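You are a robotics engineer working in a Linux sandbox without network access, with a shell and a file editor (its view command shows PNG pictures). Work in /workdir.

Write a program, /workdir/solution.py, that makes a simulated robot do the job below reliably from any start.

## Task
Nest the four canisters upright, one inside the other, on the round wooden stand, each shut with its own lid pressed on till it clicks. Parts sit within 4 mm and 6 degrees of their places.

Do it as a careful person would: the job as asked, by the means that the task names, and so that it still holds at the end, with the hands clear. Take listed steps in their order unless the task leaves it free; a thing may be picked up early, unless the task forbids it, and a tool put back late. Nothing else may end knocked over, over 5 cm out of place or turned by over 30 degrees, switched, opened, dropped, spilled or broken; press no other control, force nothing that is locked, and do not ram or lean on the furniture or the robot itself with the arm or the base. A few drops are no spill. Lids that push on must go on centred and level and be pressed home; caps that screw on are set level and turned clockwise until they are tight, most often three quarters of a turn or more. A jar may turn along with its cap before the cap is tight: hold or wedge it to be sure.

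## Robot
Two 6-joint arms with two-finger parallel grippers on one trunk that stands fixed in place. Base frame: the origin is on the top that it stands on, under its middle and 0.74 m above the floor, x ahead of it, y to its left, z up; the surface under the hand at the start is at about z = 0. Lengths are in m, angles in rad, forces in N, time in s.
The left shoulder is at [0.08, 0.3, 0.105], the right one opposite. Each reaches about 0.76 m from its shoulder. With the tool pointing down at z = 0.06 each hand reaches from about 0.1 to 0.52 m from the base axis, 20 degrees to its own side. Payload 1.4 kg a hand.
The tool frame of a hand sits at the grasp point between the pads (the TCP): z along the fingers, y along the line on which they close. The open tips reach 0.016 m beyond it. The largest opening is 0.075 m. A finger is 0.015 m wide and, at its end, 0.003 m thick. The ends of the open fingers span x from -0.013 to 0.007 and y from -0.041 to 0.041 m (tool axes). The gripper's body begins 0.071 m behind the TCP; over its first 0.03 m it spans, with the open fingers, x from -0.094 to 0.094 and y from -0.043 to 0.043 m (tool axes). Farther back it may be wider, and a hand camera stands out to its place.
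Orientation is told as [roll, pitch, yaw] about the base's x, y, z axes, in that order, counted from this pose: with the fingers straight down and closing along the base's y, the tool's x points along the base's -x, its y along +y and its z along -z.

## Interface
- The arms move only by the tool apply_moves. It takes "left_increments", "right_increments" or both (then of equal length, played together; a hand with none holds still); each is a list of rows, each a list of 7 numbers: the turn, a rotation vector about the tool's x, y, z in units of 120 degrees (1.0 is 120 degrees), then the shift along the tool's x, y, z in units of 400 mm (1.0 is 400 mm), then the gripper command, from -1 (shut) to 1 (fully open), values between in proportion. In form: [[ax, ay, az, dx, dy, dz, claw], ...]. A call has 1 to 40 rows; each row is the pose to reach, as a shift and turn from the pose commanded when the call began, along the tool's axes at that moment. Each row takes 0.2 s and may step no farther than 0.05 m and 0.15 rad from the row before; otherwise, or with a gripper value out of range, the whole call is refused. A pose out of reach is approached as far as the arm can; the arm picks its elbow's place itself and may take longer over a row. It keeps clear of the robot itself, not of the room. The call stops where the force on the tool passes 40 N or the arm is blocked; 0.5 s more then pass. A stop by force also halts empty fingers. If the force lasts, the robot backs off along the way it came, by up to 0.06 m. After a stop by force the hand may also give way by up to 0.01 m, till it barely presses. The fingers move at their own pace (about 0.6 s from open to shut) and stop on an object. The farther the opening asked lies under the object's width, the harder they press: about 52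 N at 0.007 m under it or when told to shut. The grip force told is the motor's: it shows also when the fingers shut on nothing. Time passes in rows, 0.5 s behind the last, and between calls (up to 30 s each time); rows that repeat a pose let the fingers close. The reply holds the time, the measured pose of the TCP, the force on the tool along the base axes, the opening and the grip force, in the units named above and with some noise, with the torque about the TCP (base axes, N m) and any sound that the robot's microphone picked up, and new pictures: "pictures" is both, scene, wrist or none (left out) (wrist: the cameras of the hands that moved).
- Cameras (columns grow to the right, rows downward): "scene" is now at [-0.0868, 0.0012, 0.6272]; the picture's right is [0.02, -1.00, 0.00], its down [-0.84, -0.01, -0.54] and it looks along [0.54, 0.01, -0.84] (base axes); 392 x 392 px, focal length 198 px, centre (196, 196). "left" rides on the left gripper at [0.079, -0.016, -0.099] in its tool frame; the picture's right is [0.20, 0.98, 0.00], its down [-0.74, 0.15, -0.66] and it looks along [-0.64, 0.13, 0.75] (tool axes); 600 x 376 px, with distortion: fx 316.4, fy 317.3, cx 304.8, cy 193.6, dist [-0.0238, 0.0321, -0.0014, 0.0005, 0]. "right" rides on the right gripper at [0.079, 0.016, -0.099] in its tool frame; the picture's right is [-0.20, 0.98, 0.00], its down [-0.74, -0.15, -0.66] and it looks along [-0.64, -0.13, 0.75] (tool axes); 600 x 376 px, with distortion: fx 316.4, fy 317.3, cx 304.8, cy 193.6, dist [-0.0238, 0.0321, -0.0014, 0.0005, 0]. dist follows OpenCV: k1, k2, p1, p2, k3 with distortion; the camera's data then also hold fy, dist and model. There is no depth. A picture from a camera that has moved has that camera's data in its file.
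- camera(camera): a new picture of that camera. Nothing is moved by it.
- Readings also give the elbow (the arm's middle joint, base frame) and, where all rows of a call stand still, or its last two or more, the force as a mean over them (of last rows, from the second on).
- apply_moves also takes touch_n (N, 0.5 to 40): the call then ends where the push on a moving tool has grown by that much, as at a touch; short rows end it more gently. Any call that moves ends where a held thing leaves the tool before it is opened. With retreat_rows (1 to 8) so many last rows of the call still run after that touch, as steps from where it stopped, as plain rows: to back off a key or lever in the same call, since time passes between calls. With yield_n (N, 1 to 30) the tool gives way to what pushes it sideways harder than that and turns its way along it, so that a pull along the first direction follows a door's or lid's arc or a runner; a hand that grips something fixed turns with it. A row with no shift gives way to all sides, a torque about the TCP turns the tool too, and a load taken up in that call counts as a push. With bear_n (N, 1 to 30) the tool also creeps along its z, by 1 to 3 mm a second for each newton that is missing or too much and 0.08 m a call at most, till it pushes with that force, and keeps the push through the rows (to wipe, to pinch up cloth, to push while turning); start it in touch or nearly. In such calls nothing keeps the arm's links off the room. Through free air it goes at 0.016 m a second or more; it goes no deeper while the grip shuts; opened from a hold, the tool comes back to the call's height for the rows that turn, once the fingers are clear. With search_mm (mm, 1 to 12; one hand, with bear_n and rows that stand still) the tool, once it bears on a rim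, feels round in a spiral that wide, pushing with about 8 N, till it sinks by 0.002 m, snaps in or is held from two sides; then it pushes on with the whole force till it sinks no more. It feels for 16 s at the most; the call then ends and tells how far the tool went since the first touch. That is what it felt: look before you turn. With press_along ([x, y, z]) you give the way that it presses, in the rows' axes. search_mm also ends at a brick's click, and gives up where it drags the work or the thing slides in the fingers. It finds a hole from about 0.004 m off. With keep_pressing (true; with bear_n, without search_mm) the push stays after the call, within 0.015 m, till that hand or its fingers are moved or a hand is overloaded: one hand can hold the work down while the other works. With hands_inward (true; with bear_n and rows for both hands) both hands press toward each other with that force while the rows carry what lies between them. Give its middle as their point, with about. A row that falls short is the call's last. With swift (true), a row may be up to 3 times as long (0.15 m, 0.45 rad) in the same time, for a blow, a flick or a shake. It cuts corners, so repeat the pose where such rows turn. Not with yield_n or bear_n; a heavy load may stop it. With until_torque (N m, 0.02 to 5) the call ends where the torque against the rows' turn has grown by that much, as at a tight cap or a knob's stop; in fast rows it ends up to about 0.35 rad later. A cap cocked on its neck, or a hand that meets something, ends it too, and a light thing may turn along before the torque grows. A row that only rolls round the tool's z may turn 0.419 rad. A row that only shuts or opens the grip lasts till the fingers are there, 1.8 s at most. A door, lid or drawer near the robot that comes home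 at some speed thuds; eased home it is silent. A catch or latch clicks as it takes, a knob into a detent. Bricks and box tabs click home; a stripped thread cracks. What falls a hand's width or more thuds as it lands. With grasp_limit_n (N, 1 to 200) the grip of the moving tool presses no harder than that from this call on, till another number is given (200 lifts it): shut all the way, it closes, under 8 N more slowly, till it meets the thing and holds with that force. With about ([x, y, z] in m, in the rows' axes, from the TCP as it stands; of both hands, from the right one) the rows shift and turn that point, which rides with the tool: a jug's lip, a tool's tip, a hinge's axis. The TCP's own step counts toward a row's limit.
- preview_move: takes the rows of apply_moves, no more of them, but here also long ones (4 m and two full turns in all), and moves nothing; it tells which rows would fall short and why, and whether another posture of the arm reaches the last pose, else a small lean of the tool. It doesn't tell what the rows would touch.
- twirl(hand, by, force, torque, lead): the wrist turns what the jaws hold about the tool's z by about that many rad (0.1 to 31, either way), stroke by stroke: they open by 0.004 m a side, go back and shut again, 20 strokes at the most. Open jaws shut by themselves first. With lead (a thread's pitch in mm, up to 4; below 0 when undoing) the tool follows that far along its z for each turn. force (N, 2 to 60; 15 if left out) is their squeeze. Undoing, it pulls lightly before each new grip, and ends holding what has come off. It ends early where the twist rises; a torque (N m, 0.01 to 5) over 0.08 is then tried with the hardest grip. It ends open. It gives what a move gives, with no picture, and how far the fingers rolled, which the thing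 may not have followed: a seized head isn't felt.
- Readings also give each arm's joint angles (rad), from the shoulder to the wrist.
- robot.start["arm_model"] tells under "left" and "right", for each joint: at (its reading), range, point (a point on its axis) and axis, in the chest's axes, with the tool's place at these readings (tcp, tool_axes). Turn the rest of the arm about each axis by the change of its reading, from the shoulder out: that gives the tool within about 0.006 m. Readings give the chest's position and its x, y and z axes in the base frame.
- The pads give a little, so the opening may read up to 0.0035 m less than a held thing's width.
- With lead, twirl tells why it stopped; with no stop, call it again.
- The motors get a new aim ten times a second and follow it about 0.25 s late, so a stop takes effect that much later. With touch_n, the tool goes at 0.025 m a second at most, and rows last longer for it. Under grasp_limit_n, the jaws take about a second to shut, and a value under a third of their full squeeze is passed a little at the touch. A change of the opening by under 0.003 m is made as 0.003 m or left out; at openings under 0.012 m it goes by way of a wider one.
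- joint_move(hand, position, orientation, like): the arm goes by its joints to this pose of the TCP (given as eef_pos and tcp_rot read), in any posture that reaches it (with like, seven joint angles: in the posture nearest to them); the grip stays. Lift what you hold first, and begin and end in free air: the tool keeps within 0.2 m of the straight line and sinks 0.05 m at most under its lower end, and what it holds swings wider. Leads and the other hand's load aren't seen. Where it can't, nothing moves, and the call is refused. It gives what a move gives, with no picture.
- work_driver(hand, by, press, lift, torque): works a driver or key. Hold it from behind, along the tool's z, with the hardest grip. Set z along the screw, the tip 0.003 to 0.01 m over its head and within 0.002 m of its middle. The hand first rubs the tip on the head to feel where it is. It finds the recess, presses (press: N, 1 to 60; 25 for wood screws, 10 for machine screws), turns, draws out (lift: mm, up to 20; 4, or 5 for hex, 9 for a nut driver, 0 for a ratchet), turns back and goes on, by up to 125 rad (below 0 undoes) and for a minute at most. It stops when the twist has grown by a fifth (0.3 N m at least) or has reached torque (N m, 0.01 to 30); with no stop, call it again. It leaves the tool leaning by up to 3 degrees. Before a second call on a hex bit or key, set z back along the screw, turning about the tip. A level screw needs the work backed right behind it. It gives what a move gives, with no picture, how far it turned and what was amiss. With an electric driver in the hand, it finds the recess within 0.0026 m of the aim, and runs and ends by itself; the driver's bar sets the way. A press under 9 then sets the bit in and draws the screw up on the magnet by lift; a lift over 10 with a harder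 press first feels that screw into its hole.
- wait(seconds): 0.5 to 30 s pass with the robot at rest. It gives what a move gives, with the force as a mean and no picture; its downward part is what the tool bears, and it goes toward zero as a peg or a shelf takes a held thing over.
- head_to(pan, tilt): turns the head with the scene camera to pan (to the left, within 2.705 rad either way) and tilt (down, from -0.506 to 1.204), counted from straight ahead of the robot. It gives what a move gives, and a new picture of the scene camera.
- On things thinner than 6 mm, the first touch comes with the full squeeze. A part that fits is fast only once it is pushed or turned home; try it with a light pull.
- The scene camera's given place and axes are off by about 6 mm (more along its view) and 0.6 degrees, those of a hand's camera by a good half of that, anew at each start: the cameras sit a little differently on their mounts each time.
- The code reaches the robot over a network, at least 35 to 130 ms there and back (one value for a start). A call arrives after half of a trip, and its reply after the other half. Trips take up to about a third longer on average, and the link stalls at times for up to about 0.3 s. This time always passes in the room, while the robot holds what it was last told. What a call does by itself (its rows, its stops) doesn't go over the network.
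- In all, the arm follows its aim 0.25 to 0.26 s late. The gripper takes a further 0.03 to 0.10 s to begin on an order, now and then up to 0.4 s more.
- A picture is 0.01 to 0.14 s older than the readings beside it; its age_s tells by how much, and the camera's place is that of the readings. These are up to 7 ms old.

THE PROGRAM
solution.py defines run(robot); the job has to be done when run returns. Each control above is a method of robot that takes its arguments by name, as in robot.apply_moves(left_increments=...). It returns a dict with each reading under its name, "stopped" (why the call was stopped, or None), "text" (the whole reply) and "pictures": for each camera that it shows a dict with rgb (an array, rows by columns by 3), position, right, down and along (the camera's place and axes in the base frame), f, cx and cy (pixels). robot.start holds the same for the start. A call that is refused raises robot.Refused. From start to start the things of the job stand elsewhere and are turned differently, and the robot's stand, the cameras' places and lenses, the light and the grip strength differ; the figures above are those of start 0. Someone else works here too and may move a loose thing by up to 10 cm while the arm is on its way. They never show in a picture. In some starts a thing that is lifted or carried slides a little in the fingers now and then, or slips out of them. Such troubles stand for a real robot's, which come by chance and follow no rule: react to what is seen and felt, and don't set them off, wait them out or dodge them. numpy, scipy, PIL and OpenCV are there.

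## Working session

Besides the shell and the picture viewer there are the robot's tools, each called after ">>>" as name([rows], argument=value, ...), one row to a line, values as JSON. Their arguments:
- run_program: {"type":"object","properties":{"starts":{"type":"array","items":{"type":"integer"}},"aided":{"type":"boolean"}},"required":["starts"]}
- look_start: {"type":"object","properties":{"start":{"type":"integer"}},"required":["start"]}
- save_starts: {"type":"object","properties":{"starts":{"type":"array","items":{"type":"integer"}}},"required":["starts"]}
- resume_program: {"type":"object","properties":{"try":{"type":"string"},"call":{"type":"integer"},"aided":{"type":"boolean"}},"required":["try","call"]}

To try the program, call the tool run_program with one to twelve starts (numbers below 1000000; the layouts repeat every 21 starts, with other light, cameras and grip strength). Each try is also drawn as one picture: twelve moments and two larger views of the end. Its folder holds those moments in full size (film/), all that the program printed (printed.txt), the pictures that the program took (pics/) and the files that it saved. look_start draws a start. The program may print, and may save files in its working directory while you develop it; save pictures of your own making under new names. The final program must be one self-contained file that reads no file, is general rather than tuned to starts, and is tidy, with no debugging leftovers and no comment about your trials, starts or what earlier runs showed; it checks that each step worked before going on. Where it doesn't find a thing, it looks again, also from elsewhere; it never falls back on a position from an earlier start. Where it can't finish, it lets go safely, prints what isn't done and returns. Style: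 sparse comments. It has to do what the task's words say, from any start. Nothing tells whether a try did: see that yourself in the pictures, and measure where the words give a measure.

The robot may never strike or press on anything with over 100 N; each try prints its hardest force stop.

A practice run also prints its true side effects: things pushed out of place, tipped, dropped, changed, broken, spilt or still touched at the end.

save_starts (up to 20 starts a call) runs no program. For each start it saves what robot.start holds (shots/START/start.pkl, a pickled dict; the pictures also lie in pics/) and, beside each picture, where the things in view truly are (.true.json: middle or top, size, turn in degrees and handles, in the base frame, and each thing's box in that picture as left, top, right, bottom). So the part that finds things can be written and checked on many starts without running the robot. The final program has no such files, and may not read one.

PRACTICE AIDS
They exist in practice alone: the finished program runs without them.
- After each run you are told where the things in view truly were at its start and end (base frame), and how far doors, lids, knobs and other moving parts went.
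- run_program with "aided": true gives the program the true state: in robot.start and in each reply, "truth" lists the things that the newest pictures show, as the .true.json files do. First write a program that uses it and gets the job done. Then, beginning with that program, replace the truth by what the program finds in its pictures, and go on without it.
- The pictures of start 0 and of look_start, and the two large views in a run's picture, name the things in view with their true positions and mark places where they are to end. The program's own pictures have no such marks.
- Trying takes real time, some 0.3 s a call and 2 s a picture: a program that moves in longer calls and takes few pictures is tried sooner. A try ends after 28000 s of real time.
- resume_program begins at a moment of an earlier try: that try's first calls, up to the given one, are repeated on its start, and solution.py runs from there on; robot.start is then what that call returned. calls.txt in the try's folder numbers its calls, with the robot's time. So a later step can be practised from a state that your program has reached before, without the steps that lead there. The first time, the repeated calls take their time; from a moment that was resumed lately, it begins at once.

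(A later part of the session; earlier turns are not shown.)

View /workdir/runs/004_start0/film.png

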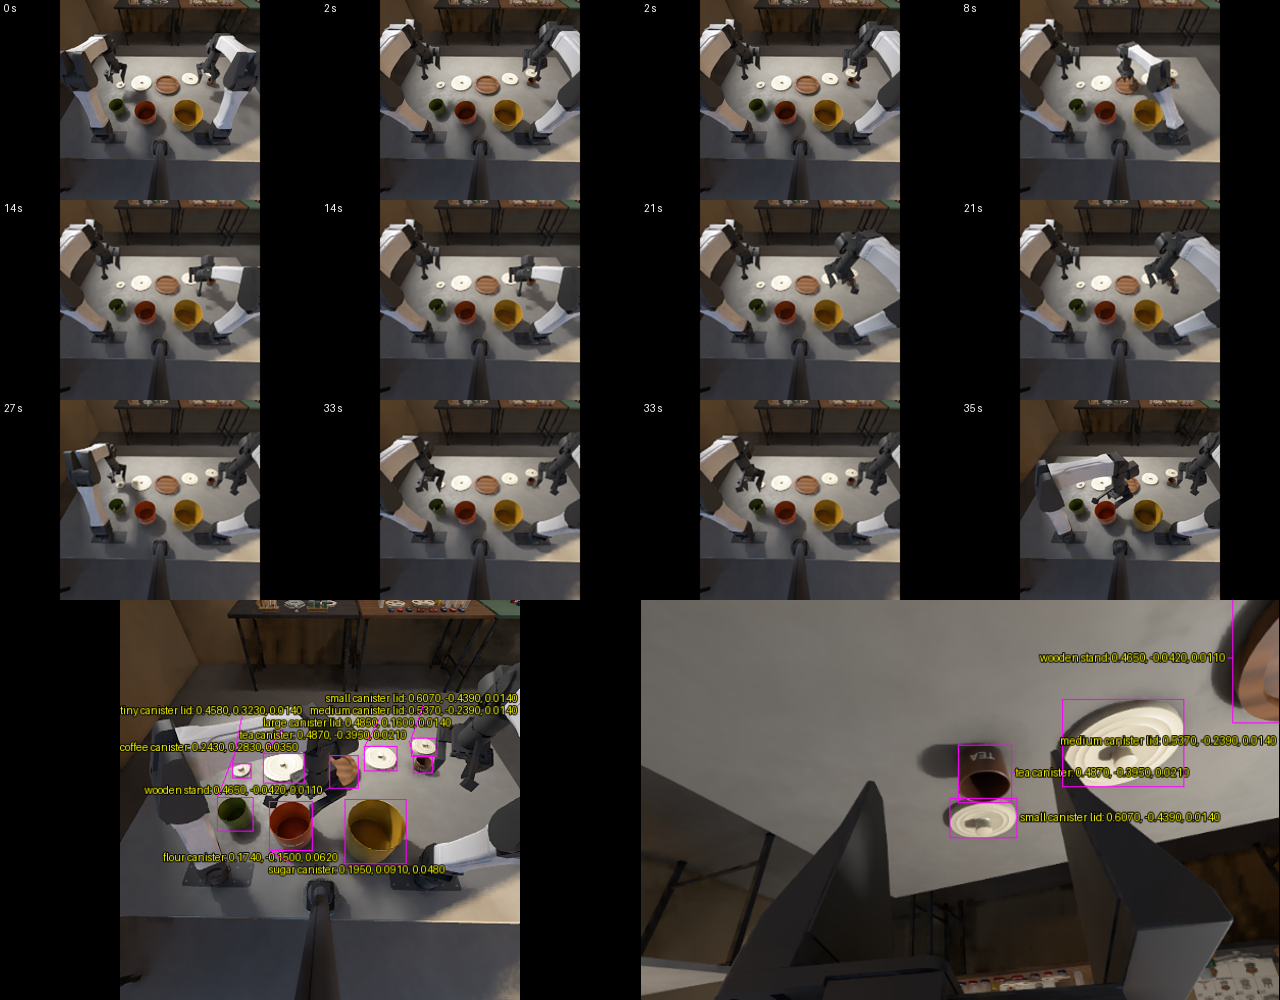

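```bash
cd /workdir; cat > dev/mont.py <<'E'
import sys,glob
from PIL import Image, ImageDraw
def mont(files,out,cols=3,scale=1.0):
    ims=[Image.open(f).convert('RGB') for f in files]
    w=int(max(i.width for i in ims)*scale);h=int(max(i.height for i in ims)*scale)
    M=Image.new('RGB',(w*cols,h*((len(ims)+cols-1)//cols)))
    for k,(f,i) in enumerate(zip(files,ims)):
        i=i.resize((int(i.width*scale),int(i.height*scale)),Image.LANCZOS); ImageDraw.Draw(i).text((3,3),f.split('/')[-1],fill=(255,255,0)); M.paste(i,(w*(k%cols),h*(k//cols)))
    M.save(out)
if __name__=='__main__':
    mont(sys.argv[4:],sys.argv[1],int(sys.argv[2]),float(sys.argv[3]))
E
P=runs/004_start0/pics; python3 dev/mont.py dev/a.png 3 1 $P/00[5-8]_right.png $P/01[0-5]_right.png; python3 dev/mont.py dev/b.png 3 1 $P/017_right.png $P/018_right.png $P/020_right.png $P/02[2-9]_left.png
```

```text
(no output)
```

View /workdir/dev/a.png

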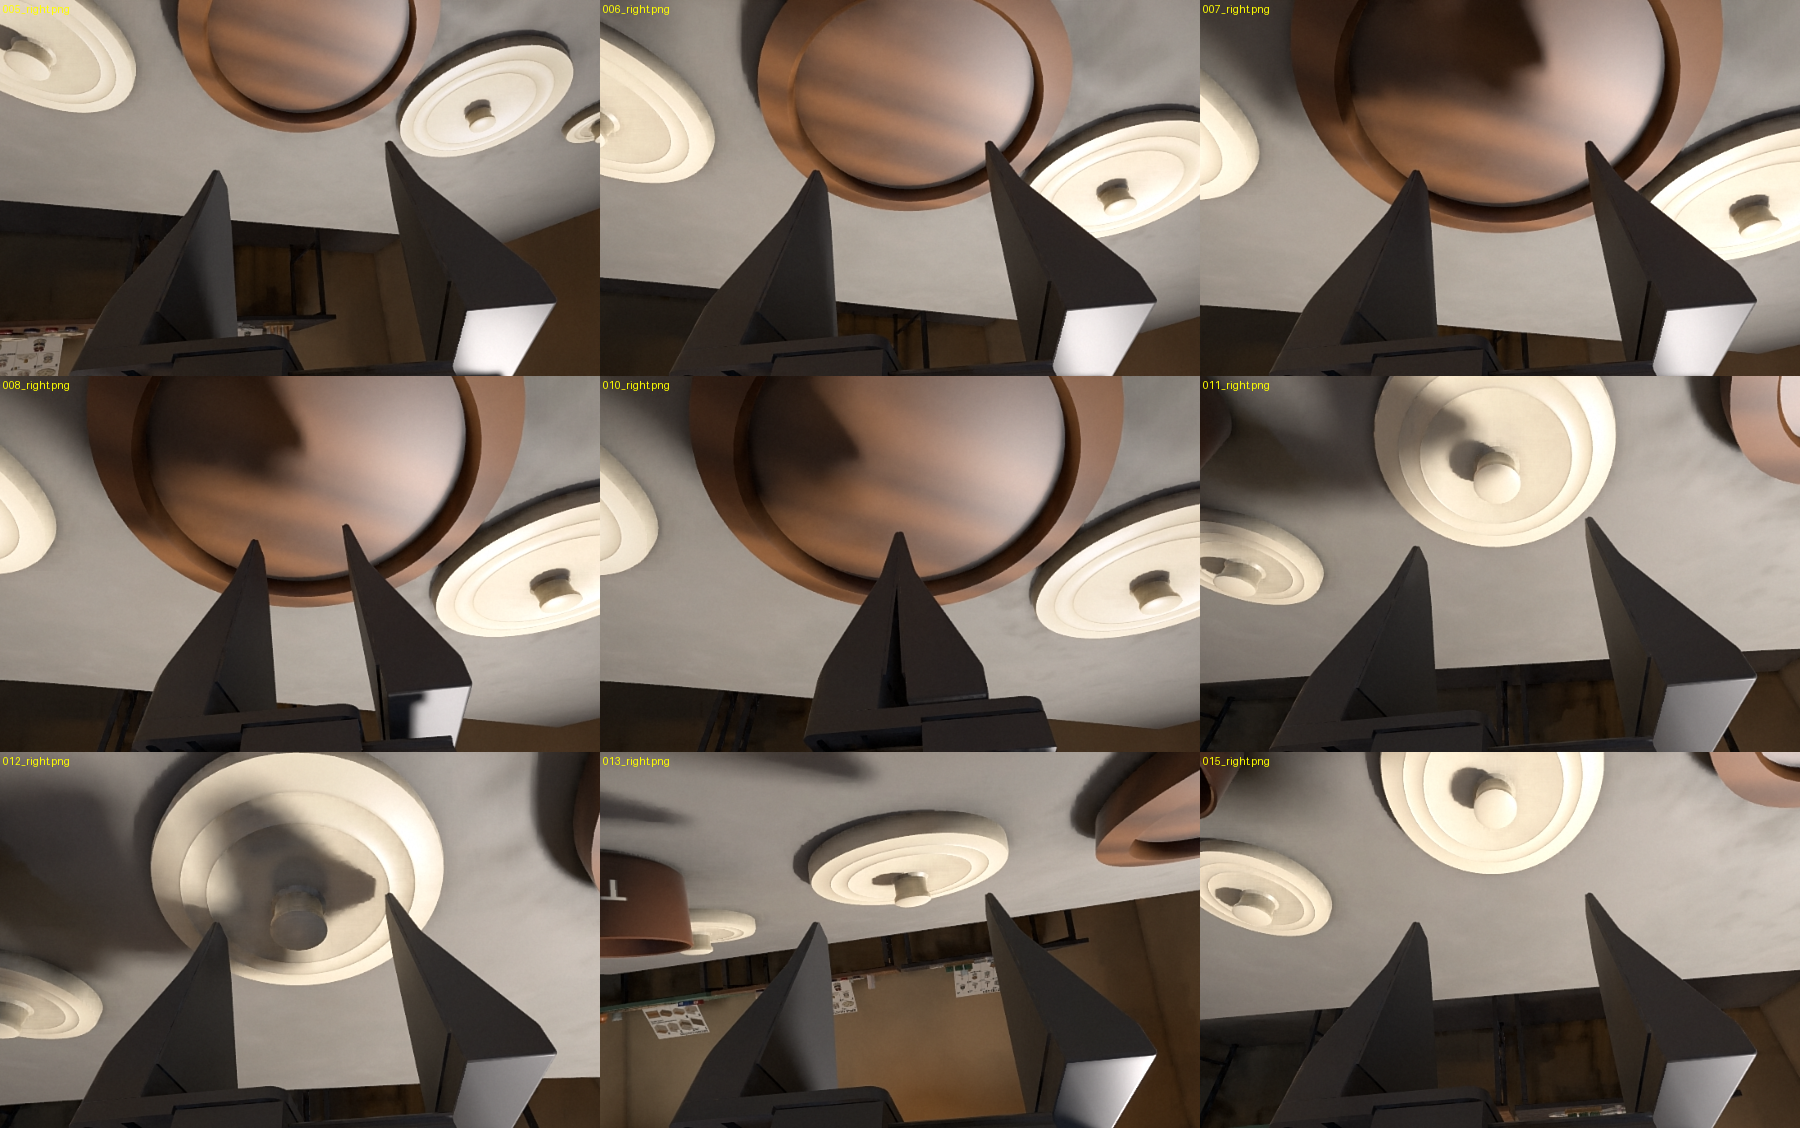

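View /workdir/dev/b.png

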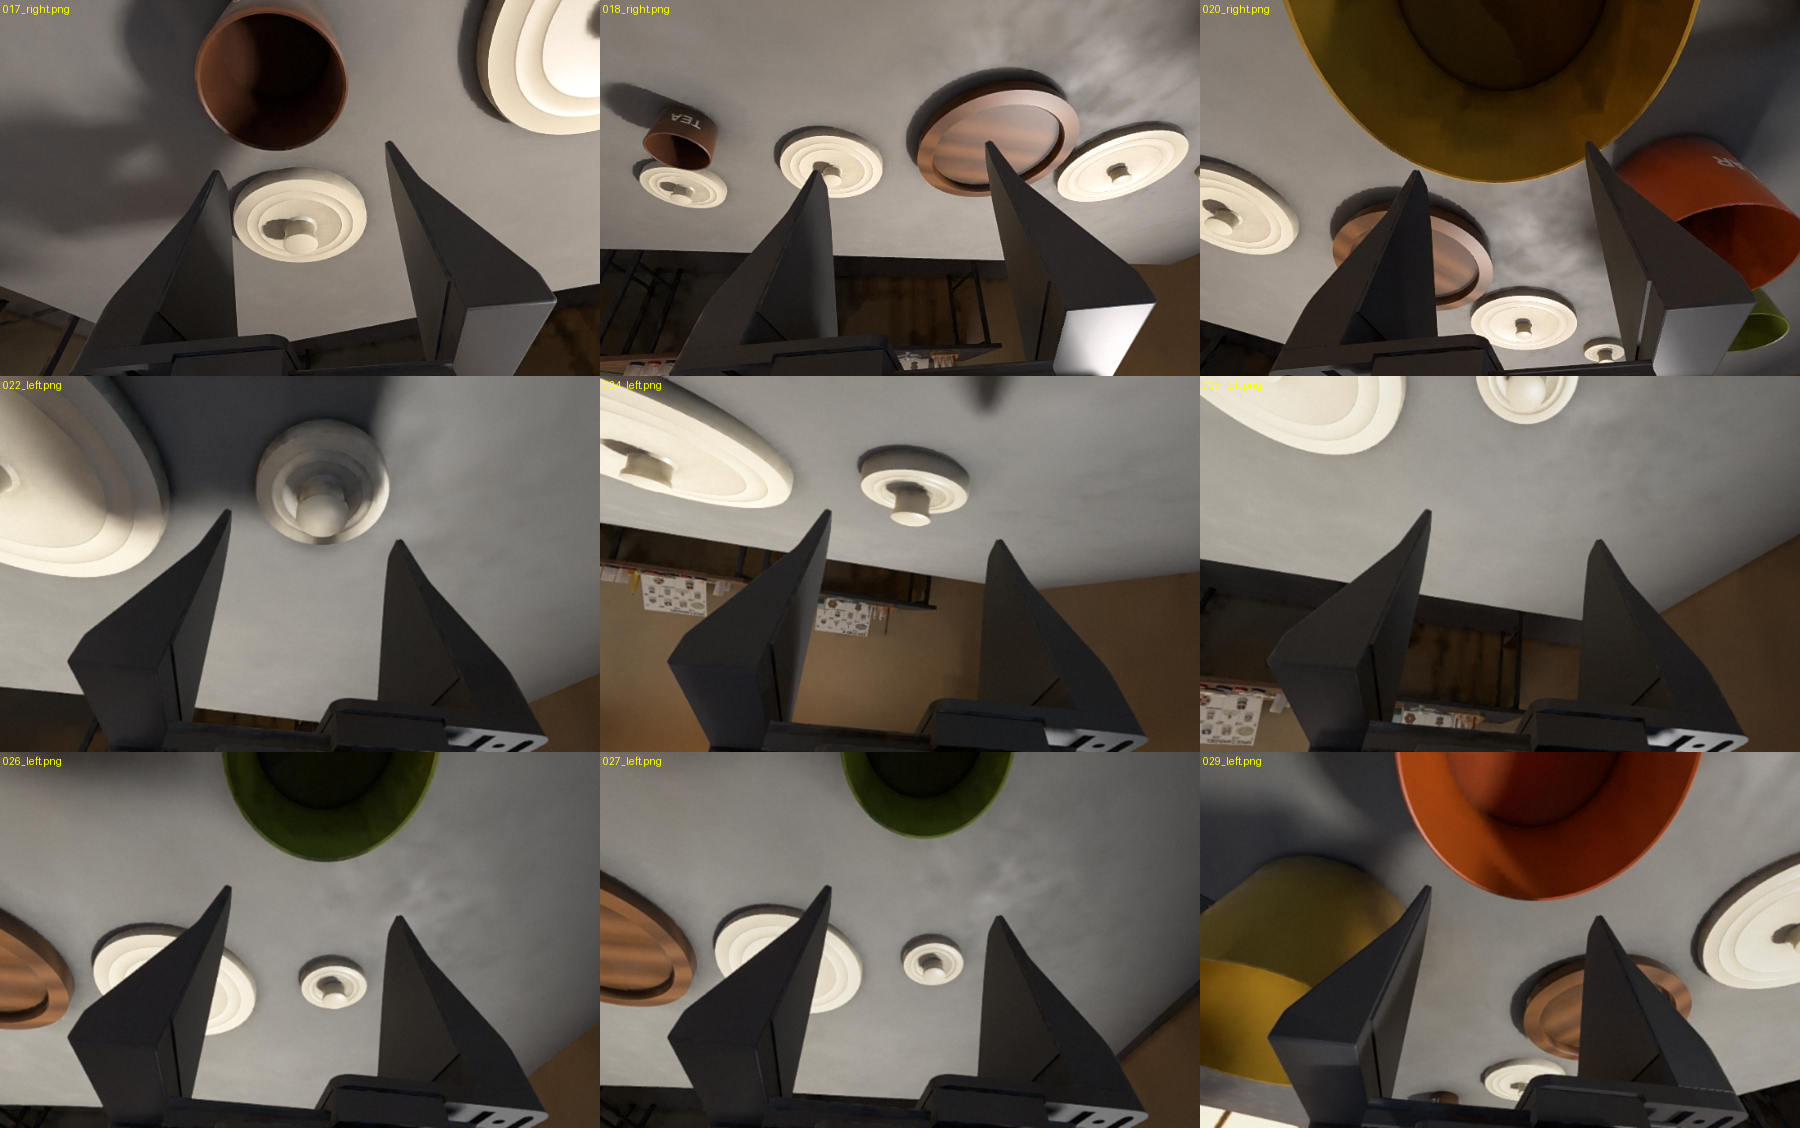

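```bash
cd /workdir; cat > dev/crop.py <<'E'
import sys,cv2,numpy as np
def crop(f,x0,y0,x1,y1,s,gamma=1,flip=False):
    im=cv2.imread(f)[y0:y1,x0:x1]
    im=(255*(im/255.)**gamma).astype(np.uint8)
    im=cv2.resize(im,None,fx=s,fy=s,interpolation=cv2.INTER_CUBIC)
    return im[::-1,::-1].copy() if flip else im
def grid(ims,cols):
    w=max(i.shape[1] for i in ims);h=max(i.shape[0] for i in ims)
    M=np.zeros((h*((len(ims)+cols-1)//cols),w*cols,3),np.uint8)
    for k,i in enumerate(ims): M[h*(k//cols):h*(k//cols)+i.shape[0],w*(k%cols):w*(k%cols)+i.shape[1]]=i
    return M
E
python3 -c "
import sys;sys.path.insert(0,'dev')
from crop import *
P='runs/004_start0/pics/'
cv2.imwrite('dev/a.png',grid([crop(P+'013_right.png',195,40,425,170,3.5,1.3,1),crop(P+'024_left.png',245,55,385,165,5,1,1),crop(P+'020_right.png',190,0,420,130,3.5,.5),crop(P+'017_right.png',180,0,360,160,3.4,.5)],2))"
```

```text
(no output)
```

View /workdir/dev/a.png

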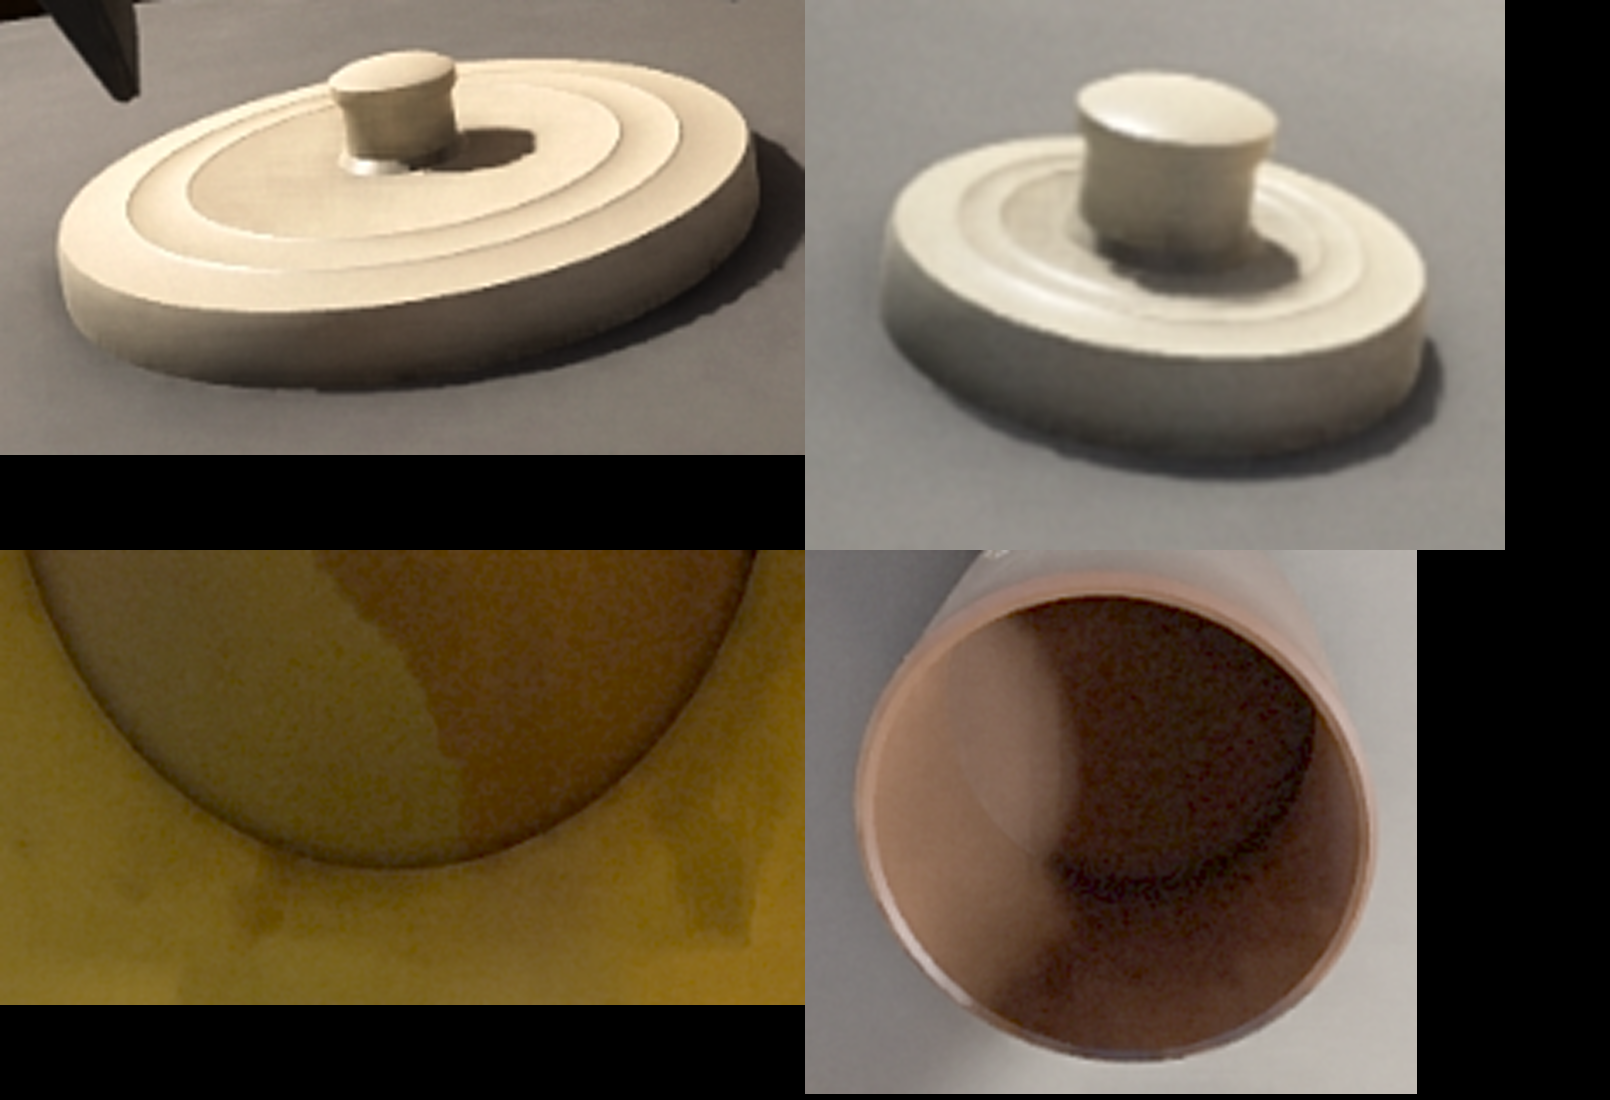

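```bash
cd /workdir; cat > dev/geo.py <<'E'
import numpy as np,cv2,pickle,json
from scipy.spatial.transform import Rotation as Ro
np.set_printoptions(precision=4,suppress=True,linewidth=200)
DOWN=np.diag([-1.,1,-1])
def pose(r,h): return np.array(r[h+'_eef_pos']),Ro.from_euler('xyz',r[h+'_tcp_rot']).as_matrix()@DOWN
def camR(c):
    R=np.array([c['right'],c['down'],c['along']]).T
    u,s,v=np.linalg.svd(R);return u@v
def proj(c,P,p=None,R=None):
    p=np.array(c['position']) if p is None else p; R=camR(c) if R is None else R
    X=(np.atleast_2d(P)-p)@R; z=np.maximum(X[:,2],1e-3); x=X[:,0]/z;y=X[:,1]/z
    k1,k2,p1,p2,k3=c.get('dist',np.zeros(5)); r2=np.minimum(x*x+y*y,4); k=1+k1*r2+k2*r2*r2
    return np.c_[c['f']*(x*k+2*p1*x*y+p2*(r2+2*x*x))+c['cx'],c.get('fy',c['f'])*(y*k+p1*(r2+2*y*y)+2*p2*x*y)+c['cy']]
def circ(xy,r,z,n=90):
    a=np.arange(n)*2*np.pi/n; return np.c_[xy[0]+r*np.cos(a),xy[1]+r*np.sin(a),np.full(n,z)]
def rings(t):
    r=t['size'][0]/2; z0,z1=t['foot_top_z']
    if 'lid' in t['name']: return [(r,z0),(r,z0+.012),(.011,z1-.002)]
    if 'stand' in t['name']: return [(r,z0),(r,z1),(.08,z1)]
    return [(r,z0),(r,z1)]
def overlay(c,truth,p=None,R=None,s=1):
    im=cv2.resize(c['rgb'][:,:,::-1].copy(),None,fx=s,fy=s,interpolation=cv2.INTER_CUBIC)
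    for t in truth:
        for r,z in rings(t):
            for u in proj(c,circ(t['centre'],r,z),p,R)*s:
                if abs(u).max()<5000: cv2.circle(im,(int(u[0]),int(u[1])),0 if s==1 else 1,(255,255,0),-1)
    return im
E
python3 -c "
import sys;sys.path.insert(0,'dev')
from crop import *
from geo import *
L=pickle.load(open('runs/004_start0/log.pkl','rb'))
ims=[]
for r in L[4:]:
  for n,c in r['pictures'].items():
    if n!='scene': ims.append(overlay(c,L[0]['truth']))
cv2.imwrite('dev/a.png',grid([ims[i] for i in (0,1,5,7,9,11,12,14,15,16,17,19)],3))"
```

```text
(no output)
```

View /workdir/dev/a.png

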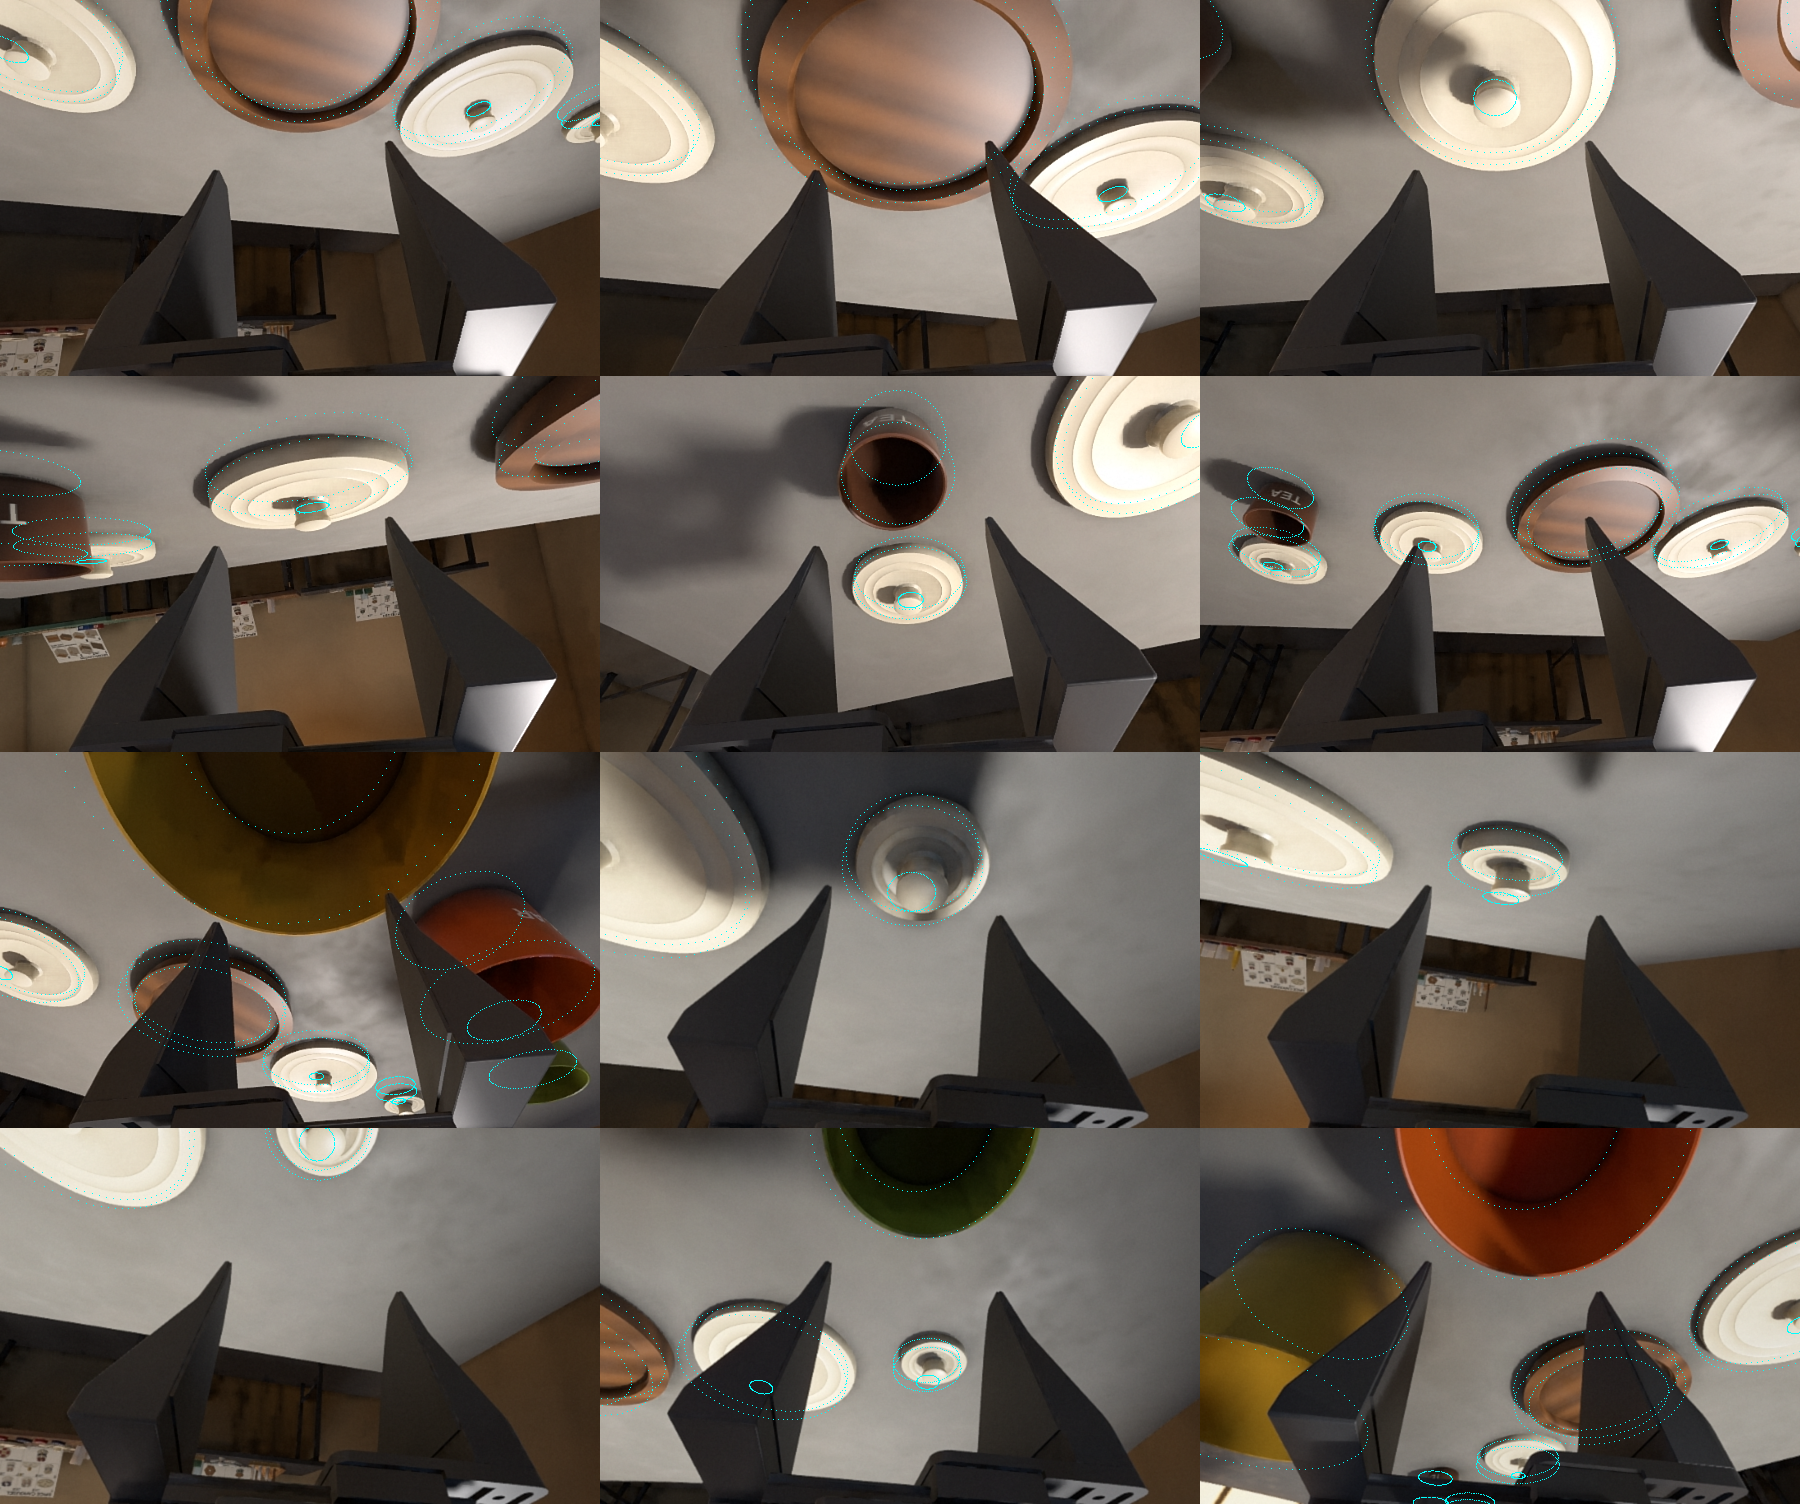

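```bash
cd /workdir; cat > dev/fit.py <<'E'
import numpy as np,cv2,pickle
from scipy.spatial.transform import Rotation as Ro
from geo import *
MM=1e-3
G=dict(wall=2.,floor=3.,skirt=11.5,knob_r=11.,knob_z=26.,rec_r=80.,rec_z=12.,s1=.8,s2=.62)
def shape(name,size,g=G):
    R=size[0]/2;H=size[2]
    if 'lid' in name:
        s=g['skirt']*MM;k=g['knob_r']*MM
        return dict(rings=[(R,s,'top'),(R,0,'foot'),(k,g['knob_z']*MM,'knob')],sides=[(R,0,s)],shells=[(R-.3*MM,0,s-.3*MM),(k-MM,s,H-3*MM)],discs=[(0,R-.3*MM,s-.3*MM),(0,k-.3*MM,g['knob_z']*MM-.3*MM)])
    if 'stand' in name:
        r=g['rec_r']*MM;z=g['rec_z']*MM
        return dict(rings=[(R,H,'top'),(R,0,'foot'),(r,H,'rec'),(r,z,'recfloor')],sides=[(R,0,H)],shells=[(R-.3*MM,0,H-.3*MM),(r+.3*MM,0,H-.3*MM)],discs=[(0,R-.3*MM,z-.3*MM)])
    w=g['wall']*MM
    return dict(rings=[(R,H,'top'),(R-w,H,'inner'),(R,0,'foot')],sides=[(R,0,H)],shells=[(R-w/2,0,H-.3*MM)],discs=[(0,R-w/2,1*MM)])
def contour(sh,o,eye,n=72):
    P=[];T=[];K=[]
    for r,z,k in sh['rings']:
        m=n if r>.02 else 24
        a=np.arange(m)*2*np.pi/m
        P.append(o+np.c_[r*np.cos(a),r*np.sin(a),np.full(m,z)]);T.append(np.c_[-np.sin(a),np.cos(a),0*a]);K+=[k]*m
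    d=eye[:2]-o[:2];D=np.hypot(*d)
    for r,z0,z1 in sh['sides']:
        if D<r*1.05: continue
        z=np.linspace(z0,z1,int((z1-z0)/.006)+3)[1:-1]
        for s in(-1,1):
            a=np.arctan2(d[1],d[0])+s*np.arccos(r/D)
            P.append(o+np.c_[0*z+r*np.cos(a),0*z+r*np.sin(a),z]);T.append(np.tile([0,0,1.],(len(z),1)));K+=['side']*len(z)
    return np.vstack(P),np.vstack(T),np.array(K)
def hidden(P,eye,sh,o):
    P=P-o;D=eye-o-P;hid=np.zeros(len(P),bool)
    a=D[:,0]**2+D[:,1]**2+1e-12;b=P[:,0]*D[:,0]+P[:,1]*D[:,1];c=P[:,0]**2+P[:,1]**2
    for r,z0,z1 in sh['shells']:
        q=b*b-a*(c-r*r);s=np.sqrt(np.maximum(q,0))
        for t in((-b-s)/a,(-b+s)/a):
            z=P[:,2]+t*D[:,2];hid|=(q>0)&(t>1e-4)&(t<1)&(z>z0)&(z<z1)
    for r0,r1,z in sh['discs']:
        t=(z-P[:,2])/D[:,2];q=a*t*t+2*b*t+c;hid|=(t>1e-4)&(t<1)&(q<r1*r1)
    return hid
def feat(rgb):
    return cv2.GaussianBlur(np.log(rgb.astype(np.float32)+25),(0,0),.7)
def edges(F,u,n,L):
    s=np.arange(-L-1,L+1.01,.5,dtype=np.float32);t=np.c_[-n[:,1],n[:,0]]
    pr=0
    for k in(-1.5,0,1.5):
        X=(u+k*t)[:,None,:]+s[None,:,None]*n[:,None,:]-.5
        pr=pr+cv2.remap(F,X[...,0].astype(np.float32),X[...,1].astype(np.float32),cv2.INTER_CUBIC,borderMode=cv2.BORDER_REPLICATE)/3
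    g=pr[:,2:]-pr[:,:-2];m=g.mean(2,keepdims=True);g=np.sqrt((m[...,0]**2)+3*((g-m)**2).sum(2))
    a,b,c=g[:,:-2],g[:,1:-1],g[:,2:];pk=(b>=a)&(b>c)&(b>.015)
    pos=s[2:-2]+.25*(a-c)/np.minimum(a-2*b+c,-1e-9)*pk
    return pos,np.where(pk,b,0)
def fingermask(c,h,w):
    m=np.zeros((376,600),np.uint8);d=(0.075-w)/.075*88
    for poly in ([(228+d,125),(245+d,135),(200+1.9*d,376),(40+1.9*d,376),(45+1.9*d,275)],[(385-d,152),(410-d,152),(570-1.9*d,376),(365-1.9*d,376)],[(0,340),(600,340),(600,376),(0,376)],[(310,312),(560,330),(560,376),(310,376)]):
        cv2.fillPoly(m,[np.array(poly,np.int32)],1)
    m=cv2.dilate(m,np.ones((25,25),np.uint8))
    return (m if h=='left' else m[:,::-1])>0
def scene_pts(c,truth,p,R,mask,g=G):
    objs=[(shape(t['name'],t['size'],g),np.array([*t['centre'][:2],t['foot_top_z'][0]])) for t in truth]
    out=[contour(s,o,p) for s,o in objs];I=np.concatenate([np.full(len(a[0]),i) for i,a in enumerate(out)])
    P,T,K=[np.concatenate([a[j] for a in out]) for j in range(3)]
    u=proj(c,P,p,R);H,W=c['rgb'].shape[:2]
    ok=((P-p)@R[:,2]>.02)&(u[:,0]>4)&(u[:,0]<W-4)&(u[:,1]>4)&(u[:,1]<H-4)
    for s,o in objs: ok&=~hidden(P,p,s,o)
    ok[ok]=~mask[u[ok,1].astype(int),u[ok,0].astype(int)]
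    P,T,K,I,u=P[ok],T[ok],K[ok],I[ok],u[ok]
    t=proj(c,P+1e-4*T,p,R)-u;t/=np.linalg.norm(t,axis=1)[:,None]+1e-12
    return P,K,I,u,np.c_[t[:,1],-t[:,0]]
def fitcam(c,truth,mask,p=None,R=None,sig=(8,6,4,3,2,1.5,1,1,.7,.7),g=G):
    F=feat(c['rgb']);p=np.array(c['position']) if p is None else p;R=camR(c) if R is None else R
    p0,R0=p.copy(),R.copy()
    for s in sig:
        P,K,I,u,n=scene_pts(c,truth,p,R,mask,g)
        pos,st=edges(F,u,n,max(3,2.5*s))
        sc=st/(st+.08)*np.exp(-.5*(pos/s)**2);j=sc.argmax(1);ar=np.arange(len(j));d=pos[ar,j];w=sc[ar,j]*np.where(K=='foot',.1,1)
        X=(P-p)@R;a=np.c_[n*c['f']/X[:,2:],-(n*X[:,:2]).sum(1)*c['f']/X[:,2]**2]@R.T
        J=np.c_[-a,np.cross(a,P-p)]
        x0=np.r_[p-p0,Ro.from_matrix(R@R0.T).as_rotvec()];W0=np.diag([1/.01**2]*3+[1/.06**2]*3)*max(s,1)**2
        Hs=J.T@(w[:,None]*J)+W0
        x=np.linalg.solve(Hs,J.T@(w*d)-W0@x0)
        p=p+x[:3];R=Ro.from_rotvec(x[3:]).as_matrix()@R
    return p,R,dict(P=P,K=K,I=I,u=u,n=n,d=d,w=w,sd=np.sqrt(np.diag(np.linalg.inv(Hs))),a=a)
def boxcam(c,truth,h):
    from scipy.optimize import least_squares
    p0=np.array(c['position']);R0=camR(c);H,W=c['rgb'].shape[:2]
    def f(x):
        p=p0+x[:3];R=Ro.from_rotvec(x[3:]).as_matrix()@R0;e=list(x/np.r_[[.01]*3,[.06]*3])
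        return e
def draw(c,o,s=2):
    im=cv2.resize(c['rgb'][:,:,::-1].copy(),None,fx=s,fy=s,interpolation=cv2.INTER_CUBIC)
    for u,w in zip(o['u']*s,o['w']): cv2.circle(im,(int(u[0]),int(u[1])),1,(255,255,0) if w>.05 else (0,0,255),-1)
    return im
E
cat > dev/t1.py <<'E'
from fit import *
from crop import grid
L=pickle.load(open('../runs/004_start0/log.pkl','rb'));ims=[]
for r in L[4:]:
  for h,c in r['pictures'].items():
    if h=='scene': continue
    m=fingermask(c,h,r[h+'_gripper_width'])
    p,R,o=fitcam(c,L[0]['truth'],m,sig=(15,12,10,8,8,6,6,4,4,3,3,2,2,1.5,1,1,.7,.7))
    tp,tR=pose(r,h);dR=R@camR(c).T;t2=p+dR@(tp-c['position'])
    print(h,'cam',tR.T@(p-c['position'])*1e3,'rot(tool)',np.degrees(tR.T@Ro.from_matrix(dR).as_rotvec()),'tcp',(t2-tp)*1e3,'inl %.2f'%np.mean(o['w']>.04),o['sd'][:3]*1e3)
    ims.append(draw(c,o,1))
cv2.imwrite('a.png',grid([ims[i] for i in (0,1,5,7,9,11,12,14,15,16,17,19)],3))
E
cd dev; time python3 t1.py
```

```text
right cam [ 1.8092  3.0932 -7.998 ] rot(tool) [0.4045 1.7089 1.2093] tcp [-6.3742 -3.1161  3.246 ] inl 0.61 [1.1409 0.5592 0.928 ]
right cam [-4.4739  7.2659  4.8446] rot(tool) [0.4092 0.2004 0.837 ] tcp [ 1.1833  7.1443 -4.0731] inl 0.50 [1.0766 0.547  0.9712]
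right cam [  0.9877 -15.5994  -1.2512] rot(tool) [-2.9144 -0.8347 -1.3231] tcp [ 5.0156 -7.1779  1.8493] inl 0.46 [0.8498 0.5648 0.6285]
right cam [-21.5524 -12.6302 -15.0627] rot(tool) [-2.9188  7.115  -1.0071] tcp [ 9.7142 -1.0268  6.9441] inl 0.53 [1.0444 0.5982 0.5585]
right cam [-20.3937 -11.8271 -14.9281] rot(tool) [-2.8188  6.6654 -0.7611] tcp [ 9.2623 -0.9605  7.2119] inl 0.48 [0.9736 0.5808 0.5634]
right cam [ 1.0465  1.236  -4.0125] rot(tool) [0.1922 1.5406 0.5328] tcp [-4.1931 -0.3774  1.1017] inl 0.72 [0.6639 0.495  0.5453]
right cam [ 2.4401  2.0499 -3.2084] rot(tool) [0.1055 1.398  0.482 ] tcp [-5.2782  0.5369  0.4165] inl 0.55 [0.3801 0.5054 0.4642]
right cam [4.5503 8.0707 0.4277] rot(tool) [1.0613 1.5524 1.1167] tcp [-4.362   4.1553 -6.9844] inl 0.71 [0.2625 0.8389 0.2717]
right cam [ 2.4102  1.905  -2.2613] rot(tool) [0.1276 1.938  0.5784] tcp [-5.6344  0.17   -2.1699] inl 0.80 [0.5634 0.6126 0.4749]
right cam [ 1.0991  4.013  -5.0076] rot(tool) [-0.3877  1.3632  0.5856] tcp [-3.028   4.64    2.5812] inl 0.79 [0.2818 0.4063 0.4046]
right cam [13.5102  9.6207  1.9542] rot(tool) [ 1.4949 -1.3819 -0.0956] tcp [-9.2534  9.4666 -1.0577] inl 0.69 [0.2724 0.3383 0.3138]
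right cam [ 4.3189  1.7283 -2.6536] rot(tool) [0.4273 1.581  0.1907] tcp [-6.7079 -2.0743 -1.5496] inl 0.81 [0.4269 0.5842 0.5564]
right cam [ 4.7247 -2.3722 -3.2143] rot(tool) [1.0211 1.9066 0.1776] tcp [-1.3923 -9.0782  0.9796] inl 0.83 [0.1947 0.2048 0.1737]
right cam [ 4.6759  4.8176 -2.3005] rot(tool) [-0.2091  1.2453  0.505 ] tcp [-5.828   5.7359 -1.5214] inl 0.81 [0.6161 1.29   0.8252]
left cam [ 3.7545 -1.9247 -3.3091] rot(tool) [ 0.5675 -1.3161  1.2565] tcp [-1.4542 -4.7325  4.8719] inl 0.65 [0.6704 1.0516 0.5975]
left cam [ 4.4126 -5.8507 -7.1821] rot(tool) [-0.3107 -1.1869  0.7858] tcp [-7.0139 -6.7979  5.5064] inl 0.80 [0.5583 1.1109 0.5356]
left cam [-0.2752 -6.1735 -9.3764] rot(tool) [-0.1039 -0.0983  0.614 ] tcp [-1.9116 -6.947   9.2913] inl 0.81 [3.7013 2.8083 2.921 ]
left cam [ 4.618  -2.6657 -4.0866] rot(tool) [ 0.4878 -1.2154  0.7296] tcp [-2.7652 -4.3005  5.6328] inl 0.83 [0.2261 0.2907 0.4305]
left cam [ 4.9064 -2.6056 -4.2128] rot(tool) [ 0.4461 -1.3029  0.7682] tcp [-2.8573 -4.2074  5.9151] inl 0.83 [0.285  0.3627 0.5739]
left cam [ 2.5222 -4.4166 -2.3718] rot(tool) [ 0.2031 -0.9374  0.9844] tcp [-5.486  -2.8112  3.6524] inl 0.78 [0.224  0.2583 0.2252]
real	0m3.061s
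user	0m3.013s
sys	0m0.152s
```

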